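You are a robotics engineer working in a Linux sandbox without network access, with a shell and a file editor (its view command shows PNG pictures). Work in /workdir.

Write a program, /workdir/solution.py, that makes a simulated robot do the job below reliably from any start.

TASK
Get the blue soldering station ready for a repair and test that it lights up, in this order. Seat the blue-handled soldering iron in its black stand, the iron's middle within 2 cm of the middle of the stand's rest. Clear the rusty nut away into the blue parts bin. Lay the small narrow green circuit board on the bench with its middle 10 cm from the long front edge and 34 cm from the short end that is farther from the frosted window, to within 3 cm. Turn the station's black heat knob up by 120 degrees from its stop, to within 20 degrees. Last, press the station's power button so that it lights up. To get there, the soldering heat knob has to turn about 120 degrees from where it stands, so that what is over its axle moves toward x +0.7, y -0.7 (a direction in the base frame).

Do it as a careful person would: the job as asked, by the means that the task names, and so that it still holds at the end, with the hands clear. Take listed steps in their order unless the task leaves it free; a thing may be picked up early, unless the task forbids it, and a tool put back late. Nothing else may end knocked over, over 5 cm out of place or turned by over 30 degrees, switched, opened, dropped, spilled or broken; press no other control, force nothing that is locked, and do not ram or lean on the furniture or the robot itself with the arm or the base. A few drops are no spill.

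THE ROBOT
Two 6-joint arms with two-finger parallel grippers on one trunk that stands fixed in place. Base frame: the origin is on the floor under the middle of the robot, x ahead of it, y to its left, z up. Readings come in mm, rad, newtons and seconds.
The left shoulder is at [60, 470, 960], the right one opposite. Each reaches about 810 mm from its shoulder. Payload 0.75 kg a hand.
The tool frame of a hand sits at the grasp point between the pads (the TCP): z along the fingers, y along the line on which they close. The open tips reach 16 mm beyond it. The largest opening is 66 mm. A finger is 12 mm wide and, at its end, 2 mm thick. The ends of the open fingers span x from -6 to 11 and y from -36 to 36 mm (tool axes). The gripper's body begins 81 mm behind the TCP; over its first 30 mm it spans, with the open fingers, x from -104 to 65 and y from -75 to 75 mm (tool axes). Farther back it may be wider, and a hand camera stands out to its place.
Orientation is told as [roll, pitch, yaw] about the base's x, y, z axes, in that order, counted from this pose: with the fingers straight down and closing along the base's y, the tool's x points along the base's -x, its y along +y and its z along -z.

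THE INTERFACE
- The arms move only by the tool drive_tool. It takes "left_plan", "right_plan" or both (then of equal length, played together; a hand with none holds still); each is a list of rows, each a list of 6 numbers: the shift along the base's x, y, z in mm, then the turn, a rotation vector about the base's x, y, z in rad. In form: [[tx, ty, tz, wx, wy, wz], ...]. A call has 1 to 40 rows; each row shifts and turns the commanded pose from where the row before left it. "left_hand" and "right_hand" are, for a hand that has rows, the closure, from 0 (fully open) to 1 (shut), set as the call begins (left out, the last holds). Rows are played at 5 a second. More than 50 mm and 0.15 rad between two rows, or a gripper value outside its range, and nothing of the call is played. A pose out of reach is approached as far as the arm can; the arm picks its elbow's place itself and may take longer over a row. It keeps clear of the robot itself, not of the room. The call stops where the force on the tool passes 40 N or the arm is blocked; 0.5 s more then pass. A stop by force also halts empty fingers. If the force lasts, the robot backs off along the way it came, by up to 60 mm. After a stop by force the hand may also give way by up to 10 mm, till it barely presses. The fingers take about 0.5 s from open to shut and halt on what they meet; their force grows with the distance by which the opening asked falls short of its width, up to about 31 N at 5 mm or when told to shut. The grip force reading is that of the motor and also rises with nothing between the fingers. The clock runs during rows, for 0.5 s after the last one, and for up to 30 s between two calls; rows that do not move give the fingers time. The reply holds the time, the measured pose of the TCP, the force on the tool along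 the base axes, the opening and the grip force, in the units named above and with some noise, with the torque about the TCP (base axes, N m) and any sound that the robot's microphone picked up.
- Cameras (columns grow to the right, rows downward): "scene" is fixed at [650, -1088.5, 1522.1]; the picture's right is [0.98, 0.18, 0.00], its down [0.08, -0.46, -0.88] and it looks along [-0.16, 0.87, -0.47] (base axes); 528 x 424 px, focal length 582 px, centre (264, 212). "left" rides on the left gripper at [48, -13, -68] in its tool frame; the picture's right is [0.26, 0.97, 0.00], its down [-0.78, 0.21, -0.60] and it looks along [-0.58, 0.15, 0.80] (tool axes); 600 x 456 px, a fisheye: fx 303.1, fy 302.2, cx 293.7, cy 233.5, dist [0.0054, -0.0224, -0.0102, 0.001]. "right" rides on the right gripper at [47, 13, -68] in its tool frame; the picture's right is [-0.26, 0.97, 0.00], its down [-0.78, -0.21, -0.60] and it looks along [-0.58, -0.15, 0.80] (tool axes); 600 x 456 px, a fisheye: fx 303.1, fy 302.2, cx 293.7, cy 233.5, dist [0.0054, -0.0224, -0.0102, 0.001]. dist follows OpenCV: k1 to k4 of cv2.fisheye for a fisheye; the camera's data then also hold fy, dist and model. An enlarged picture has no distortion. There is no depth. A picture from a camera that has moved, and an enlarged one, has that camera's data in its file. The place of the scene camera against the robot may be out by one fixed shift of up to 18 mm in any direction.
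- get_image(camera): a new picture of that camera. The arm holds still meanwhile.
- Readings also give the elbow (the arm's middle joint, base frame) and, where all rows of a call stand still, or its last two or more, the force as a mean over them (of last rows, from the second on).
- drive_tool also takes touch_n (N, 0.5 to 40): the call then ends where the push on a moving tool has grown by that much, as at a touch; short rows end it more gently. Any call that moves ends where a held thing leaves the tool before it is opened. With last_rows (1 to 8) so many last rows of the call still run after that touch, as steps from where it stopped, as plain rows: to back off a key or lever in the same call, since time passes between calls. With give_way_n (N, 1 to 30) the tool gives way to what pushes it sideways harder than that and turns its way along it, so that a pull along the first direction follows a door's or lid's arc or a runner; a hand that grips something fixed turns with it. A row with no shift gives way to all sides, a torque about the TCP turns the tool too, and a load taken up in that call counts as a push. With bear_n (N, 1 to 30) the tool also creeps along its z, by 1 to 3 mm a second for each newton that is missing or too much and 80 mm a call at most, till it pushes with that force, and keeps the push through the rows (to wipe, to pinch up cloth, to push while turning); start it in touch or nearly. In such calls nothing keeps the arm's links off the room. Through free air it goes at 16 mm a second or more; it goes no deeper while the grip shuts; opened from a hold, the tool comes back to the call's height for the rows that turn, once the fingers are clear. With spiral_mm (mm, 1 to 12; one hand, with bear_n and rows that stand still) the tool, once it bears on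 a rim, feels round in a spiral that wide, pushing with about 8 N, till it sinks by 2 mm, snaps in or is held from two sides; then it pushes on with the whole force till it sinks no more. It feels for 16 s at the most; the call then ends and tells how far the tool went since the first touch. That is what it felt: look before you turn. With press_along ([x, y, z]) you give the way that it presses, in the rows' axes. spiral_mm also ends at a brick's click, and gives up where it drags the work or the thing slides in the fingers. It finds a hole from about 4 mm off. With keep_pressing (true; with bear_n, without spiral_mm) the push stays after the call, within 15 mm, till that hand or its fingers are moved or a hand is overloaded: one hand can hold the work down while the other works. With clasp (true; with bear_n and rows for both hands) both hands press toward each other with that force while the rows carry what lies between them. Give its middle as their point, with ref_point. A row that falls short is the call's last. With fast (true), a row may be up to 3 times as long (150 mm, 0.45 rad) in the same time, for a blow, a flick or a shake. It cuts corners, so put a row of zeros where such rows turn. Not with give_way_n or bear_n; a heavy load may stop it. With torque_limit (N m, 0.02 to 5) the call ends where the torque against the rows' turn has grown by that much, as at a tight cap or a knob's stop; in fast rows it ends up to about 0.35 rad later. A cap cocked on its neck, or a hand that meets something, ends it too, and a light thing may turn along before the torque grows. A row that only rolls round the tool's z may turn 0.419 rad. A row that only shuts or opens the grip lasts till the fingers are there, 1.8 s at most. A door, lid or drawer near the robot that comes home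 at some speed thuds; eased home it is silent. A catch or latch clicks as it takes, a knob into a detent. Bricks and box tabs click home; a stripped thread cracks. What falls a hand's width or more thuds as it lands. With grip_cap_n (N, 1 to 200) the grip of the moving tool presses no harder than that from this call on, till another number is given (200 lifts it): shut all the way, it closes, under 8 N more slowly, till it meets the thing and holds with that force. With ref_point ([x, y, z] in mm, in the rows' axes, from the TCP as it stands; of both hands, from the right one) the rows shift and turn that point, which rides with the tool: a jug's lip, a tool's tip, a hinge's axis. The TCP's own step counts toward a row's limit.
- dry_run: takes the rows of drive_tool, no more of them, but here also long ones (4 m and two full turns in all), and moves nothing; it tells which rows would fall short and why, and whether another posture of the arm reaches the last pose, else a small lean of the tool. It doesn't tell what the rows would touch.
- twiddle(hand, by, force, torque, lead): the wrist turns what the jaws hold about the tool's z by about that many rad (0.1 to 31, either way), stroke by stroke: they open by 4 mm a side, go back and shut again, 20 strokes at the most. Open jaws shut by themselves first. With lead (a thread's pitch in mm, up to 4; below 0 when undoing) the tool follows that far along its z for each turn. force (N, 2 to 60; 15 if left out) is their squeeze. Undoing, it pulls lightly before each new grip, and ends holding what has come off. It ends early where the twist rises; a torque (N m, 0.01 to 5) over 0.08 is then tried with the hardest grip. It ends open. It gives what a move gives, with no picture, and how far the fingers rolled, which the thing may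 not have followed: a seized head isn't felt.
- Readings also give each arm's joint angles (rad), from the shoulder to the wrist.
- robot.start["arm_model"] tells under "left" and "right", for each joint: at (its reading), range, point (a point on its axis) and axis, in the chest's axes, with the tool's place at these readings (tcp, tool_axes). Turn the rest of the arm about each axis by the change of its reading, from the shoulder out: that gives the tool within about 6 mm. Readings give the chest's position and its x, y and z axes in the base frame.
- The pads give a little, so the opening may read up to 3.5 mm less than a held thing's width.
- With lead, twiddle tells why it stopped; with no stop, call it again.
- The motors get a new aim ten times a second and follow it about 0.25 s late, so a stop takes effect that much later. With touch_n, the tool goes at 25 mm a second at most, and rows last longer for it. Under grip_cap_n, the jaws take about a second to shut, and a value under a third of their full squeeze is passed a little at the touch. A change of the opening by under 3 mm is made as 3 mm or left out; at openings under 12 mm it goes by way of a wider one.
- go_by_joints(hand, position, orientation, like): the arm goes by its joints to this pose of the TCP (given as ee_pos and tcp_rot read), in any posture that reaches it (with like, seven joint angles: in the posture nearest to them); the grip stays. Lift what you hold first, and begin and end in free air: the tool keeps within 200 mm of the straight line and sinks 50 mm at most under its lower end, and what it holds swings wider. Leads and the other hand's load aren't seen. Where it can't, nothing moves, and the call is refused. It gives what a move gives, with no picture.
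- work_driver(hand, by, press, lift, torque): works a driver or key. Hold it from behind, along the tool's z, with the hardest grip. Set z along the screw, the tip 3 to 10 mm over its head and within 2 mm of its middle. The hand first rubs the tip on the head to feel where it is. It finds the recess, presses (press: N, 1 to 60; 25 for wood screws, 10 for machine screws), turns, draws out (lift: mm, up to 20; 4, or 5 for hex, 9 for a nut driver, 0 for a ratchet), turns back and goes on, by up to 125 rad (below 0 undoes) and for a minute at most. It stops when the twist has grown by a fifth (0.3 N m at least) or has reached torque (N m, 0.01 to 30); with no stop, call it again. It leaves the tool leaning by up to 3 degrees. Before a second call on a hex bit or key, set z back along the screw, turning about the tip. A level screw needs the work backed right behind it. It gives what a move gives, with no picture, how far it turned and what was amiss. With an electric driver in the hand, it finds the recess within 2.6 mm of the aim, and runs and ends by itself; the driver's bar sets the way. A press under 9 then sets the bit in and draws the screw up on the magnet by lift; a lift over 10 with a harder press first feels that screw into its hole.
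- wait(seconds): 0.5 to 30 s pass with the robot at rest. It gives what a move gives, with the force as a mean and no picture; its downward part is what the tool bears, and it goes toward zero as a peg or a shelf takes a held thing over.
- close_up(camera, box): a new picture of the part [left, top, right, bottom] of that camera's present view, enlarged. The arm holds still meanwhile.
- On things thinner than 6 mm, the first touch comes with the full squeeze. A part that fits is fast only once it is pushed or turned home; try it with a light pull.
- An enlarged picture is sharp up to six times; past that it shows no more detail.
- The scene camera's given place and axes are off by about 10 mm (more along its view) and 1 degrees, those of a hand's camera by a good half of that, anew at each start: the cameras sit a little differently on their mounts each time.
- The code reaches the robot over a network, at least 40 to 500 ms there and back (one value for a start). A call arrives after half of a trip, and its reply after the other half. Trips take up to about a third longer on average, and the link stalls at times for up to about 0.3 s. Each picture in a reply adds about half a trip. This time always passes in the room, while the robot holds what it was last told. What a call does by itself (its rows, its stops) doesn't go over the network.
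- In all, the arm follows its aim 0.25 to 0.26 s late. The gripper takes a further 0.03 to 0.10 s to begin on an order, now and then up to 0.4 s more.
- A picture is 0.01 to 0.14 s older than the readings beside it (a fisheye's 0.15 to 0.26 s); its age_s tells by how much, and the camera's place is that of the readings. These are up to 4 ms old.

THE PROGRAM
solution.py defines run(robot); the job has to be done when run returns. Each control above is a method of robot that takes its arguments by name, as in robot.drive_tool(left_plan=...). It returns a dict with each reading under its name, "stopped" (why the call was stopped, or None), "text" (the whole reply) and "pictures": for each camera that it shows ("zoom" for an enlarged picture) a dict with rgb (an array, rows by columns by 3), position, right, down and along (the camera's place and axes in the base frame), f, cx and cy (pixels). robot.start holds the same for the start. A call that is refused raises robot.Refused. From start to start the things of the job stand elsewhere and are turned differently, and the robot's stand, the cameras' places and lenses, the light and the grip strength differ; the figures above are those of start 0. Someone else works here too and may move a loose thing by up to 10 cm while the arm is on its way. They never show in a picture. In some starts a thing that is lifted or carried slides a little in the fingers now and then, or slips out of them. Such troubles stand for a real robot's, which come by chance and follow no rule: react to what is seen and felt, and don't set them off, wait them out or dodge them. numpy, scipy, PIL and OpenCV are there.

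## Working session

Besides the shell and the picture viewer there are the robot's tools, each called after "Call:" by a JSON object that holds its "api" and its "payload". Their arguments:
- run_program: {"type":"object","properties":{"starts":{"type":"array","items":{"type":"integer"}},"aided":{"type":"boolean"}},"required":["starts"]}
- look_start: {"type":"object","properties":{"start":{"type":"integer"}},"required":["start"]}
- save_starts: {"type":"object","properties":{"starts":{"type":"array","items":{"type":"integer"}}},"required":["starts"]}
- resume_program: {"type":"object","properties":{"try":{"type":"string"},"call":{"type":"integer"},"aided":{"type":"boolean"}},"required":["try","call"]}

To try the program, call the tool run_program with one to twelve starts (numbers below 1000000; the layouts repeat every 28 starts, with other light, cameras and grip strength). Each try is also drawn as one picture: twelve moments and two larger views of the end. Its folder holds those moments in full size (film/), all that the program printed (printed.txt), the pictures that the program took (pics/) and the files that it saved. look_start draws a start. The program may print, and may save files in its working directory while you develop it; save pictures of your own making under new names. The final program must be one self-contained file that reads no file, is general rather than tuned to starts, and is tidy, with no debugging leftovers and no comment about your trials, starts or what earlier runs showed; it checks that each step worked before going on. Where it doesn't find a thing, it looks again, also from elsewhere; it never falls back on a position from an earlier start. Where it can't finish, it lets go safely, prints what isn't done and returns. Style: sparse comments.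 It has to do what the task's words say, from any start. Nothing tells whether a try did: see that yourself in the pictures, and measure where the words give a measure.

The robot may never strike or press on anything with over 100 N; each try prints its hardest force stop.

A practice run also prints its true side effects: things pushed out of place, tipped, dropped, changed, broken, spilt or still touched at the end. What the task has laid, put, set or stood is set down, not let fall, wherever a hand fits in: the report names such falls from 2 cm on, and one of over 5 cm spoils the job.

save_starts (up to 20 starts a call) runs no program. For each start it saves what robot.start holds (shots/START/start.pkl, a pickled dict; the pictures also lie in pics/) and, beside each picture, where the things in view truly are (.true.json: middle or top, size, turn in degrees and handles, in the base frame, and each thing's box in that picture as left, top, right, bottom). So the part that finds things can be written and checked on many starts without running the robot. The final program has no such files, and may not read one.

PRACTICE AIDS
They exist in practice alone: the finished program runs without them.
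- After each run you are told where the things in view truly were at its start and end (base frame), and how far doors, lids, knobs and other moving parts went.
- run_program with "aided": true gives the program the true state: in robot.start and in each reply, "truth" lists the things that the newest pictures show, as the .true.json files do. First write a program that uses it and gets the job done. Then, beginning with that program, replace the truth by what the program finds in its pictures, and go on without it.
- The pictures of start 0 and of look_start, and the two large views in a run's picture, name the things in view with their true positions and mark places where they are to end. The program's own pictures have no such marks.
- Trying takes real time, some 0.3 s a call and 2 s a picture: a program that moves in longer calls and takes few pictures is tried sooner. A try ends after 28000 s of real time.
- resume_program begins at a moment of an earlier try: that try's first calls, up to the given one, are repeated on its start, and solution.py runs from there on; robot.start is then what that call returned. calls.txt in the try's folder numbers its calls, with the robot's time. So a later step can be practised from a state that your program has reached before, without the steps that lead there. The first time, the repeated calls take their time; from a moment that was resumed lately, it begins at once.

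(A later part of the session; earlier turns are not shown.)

Call:
{"api": "run_program", "payload": {"starts": [1140,1141,1142,1143,1144,1145,1146,1147,1148,1149,1150,1151], "aided": true}}

```text
start 1140: the program ran to its end; ended at 566 s after 216 calls; force stops 0; side effects: none; picture: runs/044_start1140/film.png
truly, at the start (base frame, mm): soldering iron middle [509.0, -286.0, 911.0], turned -45.0 degrees; iron stand top [452.0, -35.0, 931.0], turned 135.0 degrees; rusty nut middle [429.0, 44.0, 906.0], turned -124.0 degrees; salvage bin middle [566.0, 113.0, 962.0], turned 135.0 degrees; green circuit board middle [285.0, -60.0, 903.0], turned 45.0 degrees; soldering heat knob middle [635.0, -109.0, 926.0], turned to 0.0 degrees (shut 0.0, open 240.0); soldering station power button middle [597.0, -62.0, 926.0], slid to -0.0 (shut 0.0, open 2.0); soldering iron lead middle [473.0, -146.0, 908.0]; soldering iron stand middle [431.0, -57.0, 924.0], turned 135.0 degrees
truly, at the end (base frame, mm): soldering iron middle [446.0, -73.0, 939.0], turned -151.0 degrees; iron stand top [452.0, -68.0, 931.0], turned 117.0 degrees; rusty nut middle [609.0, 83.0, 910.0], turned -32.0 degrees; salvage bin middle [566.0, 113.0, 963.0], turned 135.0 degrees; green circuit board middle [537.0, -257.0, 903.0], turned 45.0 degrees; soldering heat knob middle [635.0, -109.0, 926.0], turned to 121.5 degrees (shut 0.0, open 240.0); soldering station power button middle [597.0, -62.0, 926.0], slid to -0.0 (shut 0.0, open 2.0); soldering iron stand middle [425.0, -82.0, 924.0], turned 117.0 degrees; soldering iron lead middle [498.0, -64.0, 948.0]
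truly, parts that move: soldering heat knob turns from 0 (shut) to 240 (open) degrees: 0 at the start, 0 to 121.5 on the way, 121.5 at the end; soldering station power button slides from 0 (shut) to 2 (open) mm: -0 at the start, -0 to 1.1 on the way, -0 at the end; left test bench drawer slides from 0 (shut) to 415 (open) mm: 0 at the start, 0 to 0 on the way, 0 at the end

start 1141: the program ran to its end; ended at 597 s after 259 calls; force stops 1, the hardest at 40 N; side effects: none; picture: runs/044_start1141/film.png
truly, at the start (base frame, mm): soldering iron middle [693.0, -233.0, 911.0], turned -45.0 degrees; iron stand top [480.0, -96.0, 931.0], turned 112.0 degrees; rusty nut middle [379.0, -4.0, 906.0], turned 140.0 degrees; salvage bin middle [566.0, 113.0, 962.0], turned 135.0 degrees; green circuit board middle [326.0, -97.0, 903.0], turned 45.0 degrees; soldering heat knob middle [635.0, -108.0, 926.0], turned to 0.0 degrees (shut 0.0, open 240.0); soldering station power button middle [597.0, -62.0, 926.0], slid to -0.0 (shut 0.0, open 2.0)
truly, at the end (base frame, mm): soldering iron middle [478.0, -121.0, 938.0], turned 10.0 degrees; iron stand top [466.0, -122.0, 931.0], turned 94.0 degrees; rusty nut middle [596.0, 80.0, 910.0], turned 157.0 degrees; salvage bin middle [566.0, 113.0, 963.0], turned 135.0 degrees; green circuit board middle [539.0, -258.0, 903.0], turned -16.0 degrees; soldering heat knob middle [636.0, -109.0, 926.0], turned to 119.9 degrees (shut 0.0, open 240.0); soldering station power button middle [597.0, -63.0, 926.0], slid to -0.0 (shut 0.0, open 2.0); soldering iron lead middle [431.0, -123.0, 919.0]; soldering iron stand middle [436.0, -124.0, 924.0], turned 94.0 degrees
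truly, parts that move: soldering heat knob turns from 0 (shut) to 240 (open) degrees: 0 at the start, 0 to 120 on the way, 119.9 at the end; soldering station power button slides from 0 (shut) to 2 (open) mm: -0 at the start, -0 to 1.5 on the way, -0 at the end; left test bench drawer slides from 0 (shut) to 415 (open) mm: 0 at the start, 0 to 0 on the way, 0 at the end; bench lamp switch slides from 0 (shut) to 2 (open) mm: -0 at the start, -0 to -0 on the way, -0 at the end

start 1142: the program ran to its end; ended at 779 s after 297 calls; force stops 0; side effects: none; picture: runs/044_start1142/film.png
truly, at the start (base frame, mm): soldering iron middle [570.0, -350.0, 911.0], turned -45.0 degrees; iron stand top [434.0, -191.0, 931.0], turned 94.0 degrees; rusty nut middle [373.0, -74.0, 906.0], turned -35.0 degrees; salvage bin middle [537.0, 54.0, 962.0], turned 143.0 degrees; green circuit board middle [287.0, -158.0, 903.0], turned 45.0 degrees; soldering heat knob middle [635.0, -179.0, 926.0], turned to 0.0 degrees (shut 0.0, open 240.0); soldering station power button middle [597.0, -133.0, 926.0], slid to -0.0 (shut 0.0, open 2.0); soldering iron stand middle [404.0, -193.0, 924.0], turned 94.0 degrees; soldering iron lead middle [487.0, -129.0, 960.0]
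truly, at the end (base frame, mm): soldering iron middle [446.0, -189.0, 936.0], turned 6.0 degrees; iron stand top [434.0, -191.0, 931.0], turned 94.0 degrees; rusty nut middle [568.0, 27.0, 914.0], turned 52.0 degrees; salvage bin middle [539.0, 56.0, 963.0], turned 143.0 degrees; green circuit board middle [541.0, -324.0, 903.0], turned 45.0 degrees; soldering heat knob middle [635.0, -178.0, 926.0], turned to 117.3 degrees (shut 0.0, open 240.0); soldering station power button middle [597.0, -131.0, 926.0], slid to -0.0 (shut 0.0, open 2.0); soldering iron stand middle [404.0, -193.0, 924.0], turned 94.0 degrees; soldering iron lead middle [449.0, -148.0, 938.0]
truly, parts that move: soldering heat knob turns from 0 (shut) to 240 (open) degrees: 0 at the start, 0 to 117.3 on the way, 117.3 at the end; soldering station power button slides from 0 (shut) to 2 (open) mm: -0 at the start, -0 to 1.5 on the way, -0 at the end; left test bench drawer slides from 0 (shut) to 415 (open) mm: 0 at the start, 0 to 0 on the way, 0 at the end

start 1143: the program ran to its end; ended at 569 s after 254 calls; force stops 0; side effects: none; picture: runs/044_start1143/film.png
truly, at the start (base frame, mm): soldering iron middle [524.0, -340.0, 911.0], turned -45.0 degrees; iron stand top [378.0, -207.0, 931.0], turned 60.0 degrees; rusty nut middle [374.0, -80.0, 906.0], turned -136.0 degrees; salvage bin middle [495.0, 102.0, 962.0], turned 136.0 degrees; green circuit board middle [418.0, -86.0, 903.0], turned 45.0 degrees; soldering heat knob middle [600.0, -144.0, 926.0], turned to 0.0 degrees (shut 0.0, open 240.0); soldering station power button middle [562.0, -98.0, 926.0], slid to -0.0 (shut 0.0, open 2.0); soldering iron stand middle [352.0, -192.0, 924.0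], turned 60.0 degrees; soldering iron lead middle [461.0, -139.0, 907.0]
truly, at the end (base frame, mm): soldering iron middle [390.0, -211.0, 938.0], turned -27.0 degrees; iron stand top [379.0, -207.0, 931.0], turned 60.0 degrees; rusty nut middle [527.0, 75.0, 910.0], turned -139.0 degrees; salvage bin middle [495.0, 102.0, 963.0], turned 136.0 degrees; green circuit board middle [501.0, -293.0, 903.0], turned 75.0 degrees; soldering heat knob middle [599.0, -144.0, 926.0], turned to 117.7 degrees (shut 0.0, open 240.0); soldering station power button middle [561.0, -98.0, 926.0], slid to -0.0 (shut 0.0, open 2.0); soldering iron stand middle [353.0, -192.0, 924.0], turned 60.0 degrees; soldering iron lead middle [386.0, -97.0, 909.0]
truly, parts that move: soldering heat knob turns from 0 (shut) to 240 (open) degrees: 0 at the start, 0 to 117.7 on the way, 117.7 at the end; soldering station power button slides from 0 (shut) to 2 (open) mm: -0 at the start, -0 to 1.5 on the way, -0 at the end; left test bench drawer slides from 0 (shut) to 415 (open) mm: 0 at the start, 0 to 0 on the way, 0 at the end

start 1144: the program ran to its end; ended at 553 s after 226 calls; force stops 0; side effects: none; picture: runs/044_start1144/film.png
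truly, at the start (base frame, mm): soldering iron middle [558.0, -200.0, 911.0], turned -44.0 degrees; iron stand top [338.0, -164.0, 931.0], turned -126.0 degrees; rusty nut middle [423.0, -30.0, 906.0], turned -12.0 degrees; salvage bin middle [566.0, 113.0, 962.0], turned 135.0 degrees; green circuit board middle [285.0, -54.0, 903.0], turned 45.0 degrees; soldering heat knob middle [635.0, -108.0, 926.0], turned to 0.0 degrees (shut 0.0, open 240.0); soldering station power button middle [597.0, -62.0, 926.0], slid to -0.0 (shut 0.0, open 2.0); soldering iron stand middle [363.0, -182.0, 924.0], turned -126.0 degrees; soldering iron lead middle [485.0, -17.0, 956.0]
truly, at the end (base frame, mm): soldering iron middle [350.0, -172.0, 940.0], turned -40.0 degrees; iron stand top [345.0, -166.0, 931.0], turned -127.0 degrees; rusty nut middle [598.0, 80.0, 910.0], turned -105.0 degrees; salvage bin middle [566.0, 113.0, 963.0], turned 135.0 degrees; green circuit board middle [537.0, -257.0, 903.0], turned 15.0 degrees; soldering heat knob middle [639.0, -110.0, 926.0], turned to 116.0 degrees (shut 0.0, open 240.0); soldering station power button middle [599.0, -65.0, 926.0], slid to -0.0 (shut 0.0, open 2.0); soldering iron stand middle [369.0, -184.0, 924.0], turned -127.0 degrees
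truly, parts that move: soldering heat knob turns from 0 (shut) to 240 (open) degrees: 0 at the start, 0 to 116 on the way, 116 at the end; soldering station power button slides from 0 (shut) to 2 (open) mm: -0 at the start, -0 to 0.7 on the way, -0 at the end; left test bench drawer slides from 0 (shut) to 415 (open) mm: 0 at the start, 0 to 0 on the way, 0 at the end

start 1145: the program ran to its end; ended at 502 s after 200 calls; force stops 0; side effects: none; picture: runs/044_start1145/film.png
truly, at the start (base frame, mm): soldering iron middle [526.0, -350.0, 911.0], turned -45.0 degrees; iron stand top [402.0, -152.0, 931.0], turned -51.0 degrees; rusty nut middle [421.0, 15.0, 906.0], turned -59.0 degrees; salvage bin middle [564.0, 146.0, 962.0], turned 130.0 degrees; green circuit board middle [352.0, 28.0, 903.0], turned 45.0 degrees; soldering heat knob middle [635.0, -109.0, 926.0], turned to 0.0 degrees (shut 0.0, open 240.0); soldering station power button middle [597.0, -62.0, 926.0], slid to -0.0 (shut 0.0, open 2.0); soldering iron stand middle [426.0, -133.0, 924.0], turned -51.0 degrees; soldering iron lead middle [471.0, -134.0, 903.0]
truly, at the end (base frame, mm): soldering iron middle [394.0, -159.0, 936.0], turned -139.0 degrees; iron stand top [402.0, -152.0, 931.0], turned -51.0 degrees; rusty nut middle [593.0, 112.0, 910.0], turned -86.0 degrees; salvage bin middle [562.0, 145.0, 963.0], turned 130.0 degrees; green circuit board middle [538.0, -259.0, 903.0], turned 44.0 degrees; soldering heat knob middle [634.0, -109.0, 926.0], turned to 121.8 degrees (shut 0.0, open 240.0); soldering station power button middle [596.0, -62.0, 926.0], slid to -0.0 (shut 0.0, open 2.0); soldering iron stand middle [425.0, -133.0, 924.0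], turned -51.0 degrees
truly, parts that move: soldering heat knob turns from 0 (shut) to 240 (open) degrees: 0 at the start, 0 to 121.8 on the way, 121.8 at the end; soldering station power button slides from 0 (shut) to 2 (open) mm: -0 at the start, -0 to 1.1 on the way, -0 at the end; left test bench drawer slides from 0 (shut) to 415 (open) mm: 0 at the start, 0 to 0 on the way, 0 at the end

start 1146: the program ran to its end; ended at 460 s after 206 calls; force stops 0; side effects: none; picture: runs/044_start1146/film.png
truly, at the start (base frame, mm): soldering iron middle [572.0, -284.0, 911.0], turned -44.0 degrees; iron stand top [449.0, -166.0, 931.0], turned -45.0 degrees; rusty nut middle [457.0, -40.0, 906.0], turned -91.0 degrees; salvage bin middle [572.0, 73.0, 962.0], turned -41.0 degrees; green circuit board middle [399.0, -101.0, 903.0], turned 45.0 degrees; soldering heat knob middle [671.0, -144.0, 926.0], turned to 0.0 degrees (shut 0.0, open 240.0); soldering station power button middle [632.0, -98.0, 926.0], slid to -0.0 (shut 0.0, open 2.0); soldering iron stand middle [470.0, -145.0, 924.0], turned -45.0 degrees; soldering iron lead middle [506.0, -77.0, 955.0]
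truly, at the end (base frame, mm): soldering iron middle [441.0, -176.0, 936.0], turned -134.0 degrees; iron stand top [449.0, -166.0, 931.0], turned -45.0 degrees; rusty nut middle [604.0, 58.0, 910.0], turned -148.0 degrees; salvage bin middle [572.0, 73.0, 963.0], turned -41.0 degrees; green circuit board middle [572.0, -292.0, 903.0], turned 45.0 degrees; soldering heat knob middle [671.0, -144.0, 926.0], turned to 117.3 degrees (shut 0.0, open 240.0); soldering station power button middle [633.0, -98.0, 926.0], slid to -0.0 (shut 0.0, open 2.0); soldering iron stand middle [470.0, -145.0, 924.0], turned -45.0 degrees
truly, parts that move: soldering heat knob turns from 0 (shut) to 240 (open) degrees: 0 at the start, 0 to 117.3 on the way, 117.3 at the end; soldering station power button slides from 0 (shut) to 2 (open) mm: -0 at the start, -0 to 1 on the way, -0 at the end

start 1147: the program ran to its end; ended at 623 s after 249 calls; force stops 0; side effects: none; picture: runs/044_start1147/film.png
truly, at the start (base frame, mm): soldering iron middle [571.0, -389.0, 911.0], turned -45.0 degrees; iron stand top [388.0, -169.0, 931.0], turned 153.0 degrees; rusty nut middle [460.0, -55.0, 906.0], turned -32.0 degrees; salvage bin middle [566.0, 42.0, 962.0], turned 135.0 degrees; green circuit board middle [310.0, -121.0, 903.0], turned 45.0 degrees; soldering heat knob middle [635.0, -179.0, 926.0], turned to 0.0 degrees (shut 0.0, open 240.0); soldering station power button middle [597.0, -133.0, 926.0], slid to -0.0 (shut 0.0, open 2.0); soldering iron stand middle [374.0, -196.0, 924.0], turned 153.0 degrees; soldering iron lead middle [492.0, -231.0, 908.0]
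truly, at the end (base frame, mm): soldering iron middle [382.0, -179.0, 936.0], turned -118.0 degrees; iron stand top [386.0, -173.0, 931.0], turned 153.0 degrees; rusty nut middle [595.0, 9.0, 914.0], turned -75.0 degrees; salvage bin middle [566.0, 42.0, 963.0], turned 135.0 degrees; green circuit board middle [537.0, -330.0, 903.0], turned 45.0 degrees; soldering heat knob middle [635.0, -180.0, 926.0], turned to 118.0 degrees (shut 0.0, open 240.0); soldering station power button middle [596.0, -134.0, 926.0], slid to -0.0 (shut 0.0, open 2.0); soldering iron stand middle [372.0, -199.0, 924.0], turned 153.0 degrees; soldering iron lead middle [459.0, -130.0, 943.0]
truly, parts that move: soldering heat knob turns from 0 (shut) to 240 (open) degrees: 0 at the start, 0 to 118 on the way, 118 at the end; soldering station power button slides from 0 (shut) to 2 (open) mm: -0 at the start, -0 to 0.9 on the way, -0 at the end; left test bench drawer slides from 0 (shut) to 415 (open) mm: 0 at the start, 0 to 0 on the way, 0 at the end

start 1148: the program ran to its end; ended at 583 s after 258 calls; force stops 1, the hardest at 40 N; side effects: none; picture: runs/044_start1148/film.png
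truly, at the start (base frame, mm): soldering iron middle [568.0, -285.0, 911.0], turned -44.0 degrees; iron stand top [514.0, -97.0, 931.0], turned -107.0 degrees; rusty nut middle [449.0, -9.0, 906.0], turned 21.0 degrees; salvage bin middle [628.0, 146.0, 962.0], turned 123.0 degrees; green circuit board middle [405.0, -1.0, 903.0], turned 45.0 degrees; soldering heat knob middle [706.0, -108.0, 926.0], turned to 0.0 degrees (shut 0.0, open 240.0); soldering station power button middle [668.0, -62.0, 926.0], slid to -0.0 (shut 0.0, open 2.0)
truly, at the end (base frame, mm): soldering iron middle [528.0, -100.0, 936.0], turned -15.0 degrees; iron stand top [520.0, -98.0, 931.0], turned -106.0 degrees; rusty nut middle [657.0, 104.0, 910.0], turned 25.0 degrees; salvage bin middle [628.0, 146.0, 963.0], turned 123.0 degrees; green circuit board middle [608.0, -260.0, 903.0], turned 45.0 degrees; soldering heat knob middle [707.0, -109.0, 926.0], turned to 116.2 degrees (shut 0.0, open 240.0); soldering station power button middle [669.0, -63.0, 926.0], slid to -0.0 (shut 0.0, open 2.0); soldering iron stand middle [549.0, -107.0, 924.0], turned -106.0 degrees
truly, parts that move: soldering heat knob turns from 0 (shut) to 240 (open) degrees: 0 at the start, 0 to 116.2 on the way, 116.2 at the end; soldering station power button slides from 0 (shut) to 2 (open) mm: -0 at the start, -0 to 0.5 on the way, -0 at the end; left test bench drawer slides from 0 (shut) to 415 (open) mm: 0 at the start, 0 to 0 on the way, 0 at the end

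start 1149: the program ran to its end; ended at 730 s after 293 calls; force stops 0; side effects: none; picture: runs/044_start1149/film.png
truly, at the start (base frame, mm): soldering iron middle [604.0, -278.0, 911.0], turned -45.0 degrees; iron stand top [404.0, -146.0, 931.0], turned -8.0 degrees; rusty nut middle [407.0, 53.0, 906.0], turned -155.0 degrees; salvage bin middle [589.0, 167.0, 962.0], turned 128.0 degrees; green circuit board middle [321.0, -13.0, 903.0], turned 45.0 degrees; soldering heat knob middle [671.0, -73.0, 926.0], turned to 0.0 degrees (shut 0.0, open 240.0); soldering station power button middle [632.0, -27.0, 926.0], slid to -0.0 (shut 0.0, open 2.0); soldering iron stand middle [408.0, -117.0, 924.0], turned -8.0 degrees; soldering iron lead middle [529.0, -125.0, 907.0]
truly, at the end (base frame, mm): soldering iron middle [403.0, -157.0, 936.0], turned -98.0 degrees; iron stand top [404.0, -146.0, 931.0], turned -8.0 degrees; rusty nut middle [617.0, 134.0, 910.0], turned 168.0 degrees; salvage bin middle [588.0, 166.0, 963.0], turned 127.0 degrees; green circuit board middle [570.0, -224.0, 903.0], turned 75.0 degrees; soldering heat knob middle [673.0, -74.0, 926.0], turned to 116.7 degrees (shut 0.0, open 240.0); soldering station power button middle [634.0, -29.0, 926.0], slid to -0.0 (shut 0.0, open 2.0); soldering iron stand middle [408.0, -117.0, 924.0], turned -8.0 degrees
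truly, parts that move: soldering heat knob turns from 0 (shut) to 240 (open) degrees: 0 at the start, 0 to 116.7 on the way, 116.7 at the end; soldering station power button slides from 0 (shut) to 2 (open) mm: -0 at the start, -0 to 1.4 on the way, -0 at the end; left test bench drawer slides from 0 (shut) to 415 (open) mm: 0 at the start, 0 to 0 on the way, 0 at the end

start 1150: the program ran to its end; ended at 831 s after 367 calls; force stops 7, the hardest at 40 N; side effects: none; picture: runs/044_start1150/film.png
truly, at the start (base frame, mm): soldering iron middle [695.0, -147.0, 911.0], turned -45.0 degrees; iron stand top [418.0, -145.0, 931.0], turned -44.0 degrees; rusty nut middle [491.0, -4.0, 906.0], turned -72.0 degrees; salvage bin middle [598.0, 112.0, 962.0], turned -43.0 degrees; green circuit board middle [363.0, -110.0, 903.0], turned 45.0 degrees; soldering heat knob middle [706.0, -108.0, 926.0], turned to 0.0 degrees (shut 0.0, open 240.0); soldering station power button middle [668.0, -62.0, 926.0], slid to -0.0 (shut 0.0, open 2.0); soldering iron stand middle [439.0, -124.0, 924.0], turned -44.0 degrees; soldering iron lead middle [613.0, -94.0, 913.0]
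truly, at the end (base frame, mm): soldering iron middle [410.0, -155.0, 936.0], turned -134.0 degrees; iron stand top [419.0, -146.0, 931.0], turned -44.0 degrees; rusty nut middle [628.0, 96.0, 910.0], turned -104.0 degrees; salvage bin middle [597.0, 122.0, 963.0], turned -44.0 degrees; green circuit board middle [610.0, -254.0, 903.0], turned -16.0 degrees; soldering heat knob middle [708.0, -107.0, 926.0], turned to 114.6 degrees (shut 0.0, open 240.0); soldering station power button middle [670.0, -60.0, 926.0], slid to -0.0 (shut 0.0, open 2.0); soldering iron stand middle [440.0, -124.0, 924.0], turned -44.0 degrees; soldering iron lead middle [506.0, -61.0, 926.0]
truly, parts that move: soldering heat knob turns from 0 (shut) to 240 (open) degrees: 0 at the start, 0 to 114.6 on the way, 114.6 at the end; soldering station power button slides from 0 (shut) to 2 (open) mm: -0 at the start, -0 to 1.5 on the way, -0 at the end; left test bench drawer slides from 0 (shut) to 415 (open) mm: 0 at the start, 0 to 0 on the way, 0 at the end

start 1151: the program ran to its end; ended at 735 s after 276 calls; force stops 0; side effects: none; picture: runs/044_start1151/film.png
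truly, at the start (base frame, mm): soldering iron middle [500.0, -376.0, 911.0], turned -45.0 degrees; iron stand top [354.0, -223.0, 931.0], turned 27.0 degrees; rusty nut middle [322.0, -33.0, 906.0], turned -150.0 degrees; salvage bin middle [535.0, 105.0, 962.0], turned -41.0 degrees; green circuit board middle [252.0, -132.0, 903.0], turned 45.0 degrees; soldering heat knob middle [600.0, -144.0, 926.0], turned to 0.0 degrees (shut 0.0, open 240.0); soldering station power button middle [562.0, -98.0, 926.0], slid to -0.0 (shut 0.0, open 2.0); soldering iron stand middle [340.0, -196.0, 924.0], turned 27.0 degrees; soldering iron lead middle [412.0, -102.0, 904.0]
truly, at the end (base frame, mm): soldering iron middle [354.0, -216.0, 946.0], turned -61.0 degrees; iron stand top [356.0, -222.0, 931.0], turned 27.0 degrees; rusty nut middle [567.0, 77.0, 910.0], turned -161.0 degrees; salvage bin middle [535.0, 105.0, 963.0], turned -41.0 degrees; green circuit board middle [504.0, -294.0, 903.0], turned 15.0 degrees; soldering heat knob middle [599.0, -144.0, 926.0], turned to 117.9 degrees (shut 0.0, open 240.0); soldering station power button middle [561.0, -97.0, 926.0], slid to -0.0 (shut 0.0, open 2.0); soldering iron stand middle [343.0, -195.0, 924.0], turned 27.0 degrees
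truly, parts that move: soldering heat knob turns from 0 (shut) to 240 (open) degrees: 0 at the start, 0 to 117.9 on the way, 117.9 at the end; soldering station power button slides from 0 (shut) to 2 (open) mm: -0 at the start, -0 to 1.1 on the way, -0 at the end; left test bench drawer slides from 0 (shut) to 415 (open) mm: 0 at the start, 0 to 0 on the way, 0 at the end
```

```bash
cd /workdir
cat dev/lastpic.py; cat dev/ends.py; for d in runs/044_*; do echo $d $(cat $d/printed.txt | head -3) $(grep -c "#####" $d/trace.txt) $(grep -i "stopped\|Traceback" $d/trace.txt | head -2); done
```

```text
import sys,glob; sys.path.insert(0,'/workdir/dev'); import mont
mont.mont([sorted(glob.glob(f'/workdir/runs/{r}/pics/*_right.png'))[-6] for r in sys.argv[1:]],min(4,len(sys.argv)-1),'/workdir/dev/b.png',0.7,[r[-4:] for r in sys.argv[1:]])
import sys,glob,cv2; sys.path.insert(0,'/workdir/dev'); import mont
ds=sorted(glob.glob(f'/workdir/runs/{sys.argv[1]}_*'))
mont.mont([sorted(glob.glob(d+'/film/*.png'))[-1] for d in ds],4,'/workdir/dev/a.png',0.8,[d[-4:] for d in ds])
for d in ds: print(d[-4:],open(d+'/printed.txt').read().strip(),end='; ')
runs/044_start1140 21
runs/044_start1141 26 124 STOP stopped in row 6 (left hand): the force on the tool passed its limit at 40 N (the readings are from after the stop); the commanded pose is now the measured one [[18.4, -14.0, 8.3], [0.2, -0.9, 0.6]]
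runs/044_start1142 31 104 STOP stopped in row 9 (left hand): the held thing left the tool; the commanded pose is now the measured one [[-4.9, 14.7, -4.1], [4.3, 1.0, 4.4]] 104 move left 30 calls 1 at [ 351. -61. 1057.] err [-228.7 -91.7 -18.3] F [-5. 15. -4.] gap 0.0 stopped in row 9 (left hand): the held thing left the tool; the commanded pose is now the measured one
runs/044_start1143 26
runs/044_start1144 23
runs/044_start1145 20
runs/044_start1146 19
runs/044_start1147 28
runs/044_start1148 28 69 STOP stopped in row 5 (right hand): the force on the tool passed its limit at 40 N (the readings are from after the stop); the commanded pose is now the measured one [[0.7, -0.3, 0.4], [-18.1, -23.1, -7.1]]
runs/044_start1149 32
runs/044_start1150 37 41 STOP stopped in row 30 (right hand): the held thing left the tool; the commanded pose is now the measured one [[0.6, -1.6, -0.2], [-11.1, -3.5, -4.8]] 41 move right 30 calls 1 at [ 608. -346. 956.] err [-1.8 -1.1 8.1] F [-11. -4. -5.] gap 0.0 stopped in row 30 (right hand): the held thing left the tool; the commanded pose is now the measured one
runs/044_start1151 28
```

```bash
cd /workdir && grep -v "locate\|TRUTH" runs/044_start1150/trace.txt | grep -v "find bin" | cut -c1-190 | sed -n 1,150p | grep -v "^[0-9]*   move right [0-9]* calls [0-9]* at .* gap [0-9.]* $"; grep STOP runs/044_start1150/trace.txt | cut -c1-230
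```

```text
11 find stand True [126.5  42.7  31. ] yaw 91 q 1.10 seen 1.00 moved None
11 find iron True [324.5 236.   11. ] yaw 1 q 0.79 seen 1.00 moved None
11 find nut True [ 79.2 195.5   6. ] yaw 72 q 0.66 seen 1.00 moved None
11 find circuit board True [62.3 29.3  3.5] yaw 91 q 0.93 seen 1.00 moved None
16   move left 9 calls 1 at [ 419.  109. 1098.] err [-1.6  0.2 -1.9] F [-15.  17. -10.] gap 66.0 
18   move left 7 calls 1 at [ 362.    8. 1075.] err [ 0.3 -0.7  1.1] F [ 3. -5.  7.] gap 66.0 
19 ##### make_room
19 ##### scan
20   gap 66.0 -> 66.0 0.1
21   move left 25 calls 1 at [ 351.  423. 1146.] err [ 1.3 -0.3  1.3] F [14. -4.  9.] gap 66.0 
33 find stand True [126.7  42.7  31. ] yaw 90 q 1.05 seen 1.00 moved [0.3 0.  0. ]
33 find iron True [324. 236.  11.] yaw 1 q 0.79 seen 1.00 moved [-0.5 -0.   0. ]
33 find nut True [ 79.2 195.5   6. ] yaw 117 q 0.64 seen 1.00 moved [0. 0. 0.]
33 find circuit board True [62.3 28.8  3.5] yaw 90 q 0.91 seen 1.00 moved [ 0.  -0.5  0. ]
33 ##### move_aside circuit board
33 board_way cost 10.3 gap 31 z [ 1.   1.2 -9.9] x [ 0.  -9.9 -1.2]
34   gap 31 -> 31.0 0.2
36 find circuit board True [62.3 29.3  3.5] yaw 90 q 0.89 seen 1.00 moved [0.  0.5 0. ]
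39   gap 0 -> 18.7 27.0
39 ##### stow
39 snared False near 151 gate 0.0
40 ##### set_down
41 STOP stopped in row 30 (right hand): the held thing left the tool; the commanded pose is now the measured one [[0.6, -1.6, -0.2], [-11.1, -3.5, -4.8]]
41   move right 30 calls 1 at [ 608. -346.  956.] err [-1.8 -1.1  8.1] F [-11.  -4.  -5.] gap 0.0 stopped in row 30 (right hand): the held thing left the tool; the commanded pose is now the 
42   gap 36 -> 36.0 0.1
43 ##### review
43 ##### scan
44   gap 66.0 -> 66.0 0.0
56 find stand True [126.5  42.7  31. ] yaw 90 q 1.11 seen 1.00 moved [-0.2 -0.   0. ]
56 find iron True [325.  236.5  11. ] yaw 1 q 0.81 seen 1.00 moved [1.  0.5 0. ]
56 find nut True [ 79.7 195.7   6. ] yaw 123 q 0.64 seen 1.00 moved [0.4 0.2 0. ]
56 find circuit board True [385.4  31.3   3.5] yaw 203 q 0.85 seen 1.00 moved [-24.2  -1.9 -38.1]
56 iron_offset [ 195.4 -197.   -20. ] strayed 0 ('q 0.81', 'dir', array([  0.2, -10. ,   0. ]))
56 board_way cost 1.4 gap 44 z [ 2.2  0.9 -9.7] x [8.9 3.8 2.4]
57   gap 44 -> 44.0 0.3
60 find circuit board True [385.   31.1   3.5] yaw 203 q 0.91 seen 1.00 moved [-0.5 -0.2  0. ]
64   gap 0 -> 18.9 27.3
64 ##### stow
64 snared False near 127 gate 0.0
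65 ##### set_down
71   gap 36 -> 35.9 0.0
72 ##### review
72 ##### scan
73   gap 66.0 -> 65.9 0.1
86 find stand True [126.5  42.7  31. ] yaw 90 q 1.10 seen 1.00 moved [0. 0. 0.]
86 find iron True [324.5 235.5  11. ] yaw 1 q 0.80 seen 1.00 moved [-0.5 -1.   0. ]
86 find nut True [ 79.7 195.7   6. ] yaw 123 q 0.63 seen 1.00 moved [0. 0. 0.]
86 find circuit board True [411.1  35.2   3.5] yaw 203 q 0.82 seen 1.00 moved [ 0.9 -0.7 -1.7]
86 iron_offset [ 194.4 -196.5  -20. ] strayed 0 ('q 0.80', 'dir', array([  0.1, -10. ,   0. ]))
86 ##### move_aside nut
86 nut_way cost 10.9 gap 46 z [ 4.3  4.7 -7.7] x [-5.2 -5.7 -6.4]
86 nut_way cost 4.5 gap 46 z [ 1.9  3.6 -9.1] x [4.2 8.1 4.1]
86 nut_way cost 4.5 gap 46 z [ 1.9  3.6 -9.1] x [4.2 8.1 4.1]
87   gap 46 -> 45.9 0.0
90 find nut True [ 79.2 195.4   6. ] yaw 126 q 0.76 seen 1.00 moved [-0.4 -0.3  0. ]
95   gap 0 -> 22.9 26.5
95 ##### stow
95 snared False near 84 gate 0.0
96 ##### set_down
101   gap 36 -> 35.9 0.1
102 ##### review
102 ##### scan
103   gap 66.0 -> 65.9 0.1
116 find stand True [126.2  42.7  31. ] yaw 90 q 1.10 seen 1.00 moved [-0.3  0.   0. ]
116 find iron True [324. 236.  11.] yaw 1 q 0.80 seen 1.00 moved [-0.5  0.5  0. ]
116 find nut True [ 33.9 160.3   6. ] yaw 184 q 0.63 seen 1.00 moved [-1.   0.5 -1.9]
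116 find circuit board True [410.9  35.6   3.5] yaw 204 q 0.82 seen 1.00 moved [-0.2  0.5  0. ]
116 iron_offset [ 193.2 -197.9  -20. ] strayed 0 ('q 0.80', 'dir', array([  0.1, -10. ,   0. ]))
116 ##### seat_iron
116 drag_way cost 19.6 gap 36 z [-0.1  5.9 -8.1] x [-10.   -0.1   0. ]
117   gap 36 -> 35.9 0.2
119 find iron True [325.  235.1  11. ] yaw -0 q 0.78 seen 1.00 moved [ 1.  -0.9  0. ]
124   gap 0 -> 16.8 27.2
124 ##### slide
126   gap 34.8 -> 34.8 0.0
127 ##### scan
128   gap 66.0 -> 65.8 0.0
140 find stand True [126.5  43.2  31. ] yaw 90 q 1.12 seen 1.00 moved [0.3 0.5 0. ]
140 find iron True [277.8 186.3  11. ] yaw -3 q 0.79 seen 1.00 moved [-0.  -1.3 -2.3]
140 find nut True [ 33.4 160.3   6. ] yaw -118 q 0.63 seen 1.00 moved [-0.5 -0.   0. ]
140 find circuit board True [410.9  35.6   3.5] yaw 203 q 0.82 seen 1.00 moved [0. 0. 0.]
140 iron_offset [ 144.3 -150.1  -20. ] strayed 1 ('q 0.79', 'dir', array([ -0.5, -10. ,   0. ]))
140 iron_way cost 26.7 gap 35 z [-1.9  3.5 -9.2] x [ 9.8  0.2 -2. ]
141   gap 35 -> 34.8 0.1
143 find iron True [277.7 186.   11. ] yaw -5 q 0.74 seen 1.00 moved [-0.  -0.3  0. ]
149   gap 0 -> 18.1 26.7
41 STOP stopped in row 30 (right hand): the held thing left the tool; the commanded pose is now the measured one [[0.6, -1.6, -0.2], [-11.1, -3.5, -4.8]]
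216 STOP stopped in row 3 (left hand): the force on the tool passed its limit at 40 N (the readings are from after the stop); the commanded pose is now the measured one [[-10.6, 8.6, -5.6], [2.8, 1.0, 3.4]]
222 STOP stopped in row 3 (left hand): the force on the tool passed its limit at 40 N (the readings are from after the stop); the commanded pose is now the measured one [[11.9, -9.2, 6.8], [1.7, 1.4, 1.9]]
226 STOP stopped in row 4 (left hand): the force on the tool passed its limit at 40 N (the readings are from after the stop); the commanded pose is now the measured one [[-29.8, 21.2, -6.0], [1.2, 1.1, 0.2]]
227 STOP stopped in row 3 (left hand): the force on the tool passed its limit at 40 N (the readings are from after the stop); the commanded pose is now the measured one [[-4.7, 4.2, 0.0], [0.8, 0.6, 1.3]]
230 STOP stopped in row 4 (left hand): the force on the tool passed its limit at 40 N (the readings are from after the stop); the commanded pose is now the measured one [[2.0, -0.3, 2.2], [1.0, 0.5, 1.7]]
232 STOP stopped in row 3 (left hand): the force on the tool passed its limit at 40 N (the readings are from after the stop); the commanded pose is now the measured one [[-22.8, 16.1, -7.0], [0.7, 0.9, 0.3]]
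236 STOP stopped in row 4 (left hand): the force on the tool passed its limit at 40 N (the readings are from after the stop); the commanded pose is now the measured one [[-27.3, 19.1, -11.3], [0.7, 0.4, 0.7]]
```

```bash
cd /workdir && python3 dev/ends.py 044
```

```text
1140 ; 1141 ; 1142 ; 1143 ; 1144 ; 1145 ; 1146 ; 1147 ; 1148 ; 1149 ; 1150 ; 1151 ; 
```

```bash
cd /workdir && awk '$1>=200 && $1<=262' runs/044_start1150/trace.txt | grep -v "TRUTH" | cut -c1-200
```

```text
200 locate right True jump [-0.2  0.8  0.9] [0.  0.1 0. ]
201   move right 10 calls 1 at [ 472. -189. 1147.] err [-0.  -1.5  0.9] F [22. 16. 16.] gap 65.8 
202 locate right True jump [-0.9  0.1 -0.6] [-0.1  0.1 -0. ]
203   move right 22 calls 1 at [ 492. -133. 1095.] err [-0.7 -1.9  1.4] F [3. 1. 8.] gap 65.8 
204 locate right True jump [ 0.4 -0.9  0.1] [ 0.  -0.5  0. ]
205   move right 12 calls 1 at [ 380.  -20. 1096.] err [-0.  -0.   1.1] F [1. 1. 4.] gap 65.8 
206 locate right True jump [ 0.2 -0.3  0.1] [-0. -0. -0.]
206 find bin True [ 66.7 361.2  62. ] yaw -89 q 0.87 seen 1.00 moved [0.5 0.  0. ]
206 find stand True [126.9  42.9  31. ] yaw 90 q 0.80 seen 0.52 moved [-1.4 -3.   0. ]
206 find iron True [127.8  31.2  35.7] yaw -89 q 0.87 seen 1.00 moved [-0.6 -0.3 -0.1]
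206 find nut True [ 33.5 160.3   6. ] yaw -118 q 0.64 seen 1.00 moved [-0.4  0.3  0. ]
206 find circuit board True [410.9  35.6   3.5] yaw 203 q 0.82 seen 1.00 moved [0. 0. 0.]
206 iron_offset [-11.8  -0.9   4.7] strayed 0 ('q 0.87', 'dir', array([-9.9, -0.1, -1.1]))
206 ##### uncover_board
206 ##### bin_nut
206 nut_way cost 3.4 gap 46 z [ 2.6  0.8 -9.6] x [-9.2 -2.7 -2.8]
206 nut_way cost 2.2 gap 46 z [-1.4  2.4 -9.6] x [-5.   8.2  2.8]
206 nut_way cost 3.4 gap 46 z [ 2.6  0.8 -9.6] x [-9.2 -2.7 -2.8]
207   gap 46 -> 46.0 0.1
208   move right 25 calls 1 at [ 350. -423. 1146.] err [-0.2 -0.5  1.1] F [14.  4.  8.] gap 65.8 
209   move left 35 calls 1 at [420.   7. 959.] err [ 2.2 -2.8 -0.2] F [-4.  6.  2.] gap 46.0 
210 locate left True jump [-0.5 -0.3 -1.5] [ 0.  -0.1  0.1]
210 find nut True [ 33.9 160.1   6. ] yaw -115 q 0.81 seen 1.00 moved [ 0.4 -0.2  0. ]
211   move left 4 calls 1 at [426.   6. 932.] err [ 1.8 -0.1 -1.7] F [ 1. -1.  5.] gap 46.0 
212   move left 4 calls 1 at [429.   4. 919.] err [0.7 0.4 3.1] F [-9. 12.  9.] gap 45.5 
213   gap 0 -> 20.0 26.8
213 snared False near 30 gate 0.0
214   move left 6 calls 1 at [419.   5. 958.] err [ 1.  -1.2 -4.5] F [ 0.  2. -9.] gap 20.0 
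214 bin_way cost 9.9 gap 32 z [ 5.   1.5 -8.5] x [-8.7  0.8 -4.9]
216 STOP stopped in row 3 (left hand): the force on the tool passed its limit at 40 N (the readings are from after the stop); the commanded pose is now the measured one [[-10.6, 8.6, -5.6], [2.8, 1.0,
217   move left 24 calls 3 at [ 620.   95. 1074.] err [ 0.2  0.6 -2.6] F [ 21. -14.   6.] gap 20.0 
218 locate left False jump [0. 0. 0.] [0. 0. 0.]
218 load nut was [ 6.7  0.1 11.5] now [ 6.7  0.1 11.5] turn [0. 0. 0.] q 0.00 KEPT
218 stays True
219   move left 4 calls 1 at [ 620.   94. 1038.] err [ 0.2 -0.2 -0.6] F [ 8. -5.  8.] gap 20.0 
220   move left 5 calls 1 at [620.  93. 993.] err [ 0.1 -0.9 -0.8] F [-9.  7. -0.] gap 20.0 
222 STOP stopped in row 3 (left hand): the force on the tool passed its limit at 40 N (the readings are from after the stop); the commanded pose is now the measured one [[11.9, -9.2, 6.8], [1.7, 1.4, 
223   move left 5 calls 3 at [619.  94. 948.] err [-0.   0.2 -1.2] F [ 4. -4.  6.] gap 20.0 
224   move left 5 calls 1 at [621.  93. 928.] err [ 1.8 -1.5  1.5] F [-28.  20.  -2.] gap 20.0 
225   gap 32 -> 32.0 0.1
226 STOP stopped in row 4 (left hand): the force on the tool passed its limit at 40 N (the readings are from after the stop); the commanded pose is now the measured one [[-29.8, 21.2, -6.0], [1.2, 1.1
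227 STOP stopped in row 3 (left hand): the force on the tool passed its limit at 40 N (the readings are from after the stop); the commanded pose is now the measured one [[-4.7, 4.2, 0.0], [0.8, 0.6, 1
228   move left 3 calls 3 at [620.  95. 948.] err [ 0.5  0.7 -1.1] F [-6.  5. -9.] gap 32.0 
229 shows_nut True
230 STOP stopped in row 4 (left hand): the force on the tool passed its limit at 40 N (the readings are from after the stop); the commanded pose is now the measured one [[2.0, -0.3, 2.2], [1.0, 0.5, 1
231   move left 5 calls 2 at [622.  93. 992.] err [ 2.1 -1.1 -1.9] F [ -3.   2. -10.] gap 32.0 
232 STOP stopped in row 3 (left hand): the force on the tool passed its limit at 40 N (the readings are from after the stop); the commanded pose is now the measured one [[-22.8, 16.1, -7.0], [0.7, 0.9
233   move left 5 calls 2 at [ 620.   94. 1038.] err [ 0.7 -0.5 -0.6] F [ 31. -22.   8.] gap 32.0 
234   move left 4 calls 1 at [ 620.   94. 1075.] err [ 0.2  0.1 -1.5] F [ -5.   3. -11.] gap 32.0 
234 ##### review
234 ##### scan
235   gap 66.0 -> 65.8 0.0
236 STOP stopped in row 4 (left hand): the force on the tool passed its limit at 40 N (the readings are from after the stop); the commanded pose is now the measured one [[-27.3, 19.1, -11.3], [0.7, 0.
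238   move left 26 calls 3 at [ 348.  423. 1143.] err [-1.8 -0.2 -1.8] F [  1.  -1. -10.] gap 32.0 
239   move right 14 calls 1 at [ 417. -235. 1098.] err [ 1.4 -0.1 -2.4] F [-15. -11. -10.] gap 65.8 
240 locate right True jump [0.  0.8 0.1] [-0.   0.2  0. ]
241   move right 13 calls 1 at [ 293. -116. 1097.] err [ 2.  -1.5 -3.4] F [13. 18.  9.] gap 65.8 
242 locate right True jump [ 0.3 -0.5 -0.1] [ 0.1  0.2 -0.1]
243   move right 9 calls 1 at [ 397. -105. 1097.] err [ 1.2 -0.5 -1.4] F [-18. -18. -15.] gap 65.8 
244 locate right True jump [-0.   1.   0.9] [-0.   0.1 -0.1]
245   move right 10 calls 1 at [ 473. -188. 1144.] err [ 1.  -0.8 -2.2] F [21. 15. 13.] gap 65.8 
246 locate right True jump [-0.5 -0.  -0.5] [-0.1  0.1 -0. ]
247   move right 22 calls 1 at [ 495. -133. 1088.] err [ 1.6 -1.9 -5.5] F [7. 4. 8.] gap 65.8 
248 locate right True jump [ 0.1 -1.  -0. ] [ 0.  -0.5  0.2]
249   move right 12 calls 1 at [ 381.  -19. 1094.] err [ 1.2  1.1 -0.9] F [-15. -22. -13.] gap 65.8 
250 locate right True jump [ 0.4 -0.5  0.3] [-0. -0. -0.]
250 find bin True [ 66.7 359.7  62. ] yaw -89 q 0.86 seen 1.00 moved [ 0.  -1.5  0. ]
250 find stand True [127.4  42.4  31. ] yaw 90 q 0.79 seen 0.54 moved [ 0.5 -0.5  0. ]
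250 find iron True [127.4  31.3  34.7] yaw -90 q 0.87 seen 1.00 moved [-0.4  0.1 -1. ]
250 find circuit board True [411.4  35.8   3.5] yaw 204 q 0.82 seen 1.00 moved [0.5 0.2 0. ]
250 iron_offset [-11.2  -0.    3.7] strayed 1 ('q 0.87', 'dir', array([-9.9,  0. , -1.2]))
250 ##### lay_board
250 board_way cost 1.4 gap 44 z [ 2.2  1.  -9.7] x [8.9 3.8 2.4]
251   gap 44 -> 43.8 0.1
253   move right 39 calls 2 at [ 593. -343.  954.] err [ 0.7 -0.3 -2.8] F [-4.  0.  2.] gap 43.8 
254 locate right True jump [-1.9  1.1 -0.9] [-0.1  0.6  0. ]
254 find circuit board True [410.4  35.4   3.5] yaw 204 q 0.91 seen 1.00 moved [-0.9 -0.4  0. ]
255   move right 3 calls 1 at [ 598. -345.  930.] err [ 0.5 -0.4 -1.1] F [2. 2. 7.] gap 43.8 
256   move right 4 calls 1 at [ 603. -347.  916.] err [ 0.6 -0.4  2.7] F [ 1.  2. 12.] gap 44.3 
257   gap 0 -> 19.0 24.8
257 snared False near 228 gate 0.0
258   move right 6 calls 1 at [ 594. -347.  956.] err [ 1.1 -0.1 -4. ] F [ 0.  0. -8.] gap 19.0 
258 lay_way cost 0.1 gap 34 z [ 2.2  1.3 -9.7] x [8.5 4.7 2.5]
259   move right 8 calls 1 at [ 601. -254.  946.] err [ 1.3 -1.  -0.7] F [-24. -12.  -5.] gap 19.0 
260 locate right True jump [0.8 0.  0.2] [ 0.1  0.  -0.1]
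260 load circuit board was [-0.2  0.  13.2] now [ 1.8  0.  13.2] turn [ 0. -0. -0.] q 0.87 
262   move right 3 calls 2 at [ 598. -252.  927.] err [-0.1 -0.1 -1.9] F [ 1.  0. -8.] gap 19.0 
```

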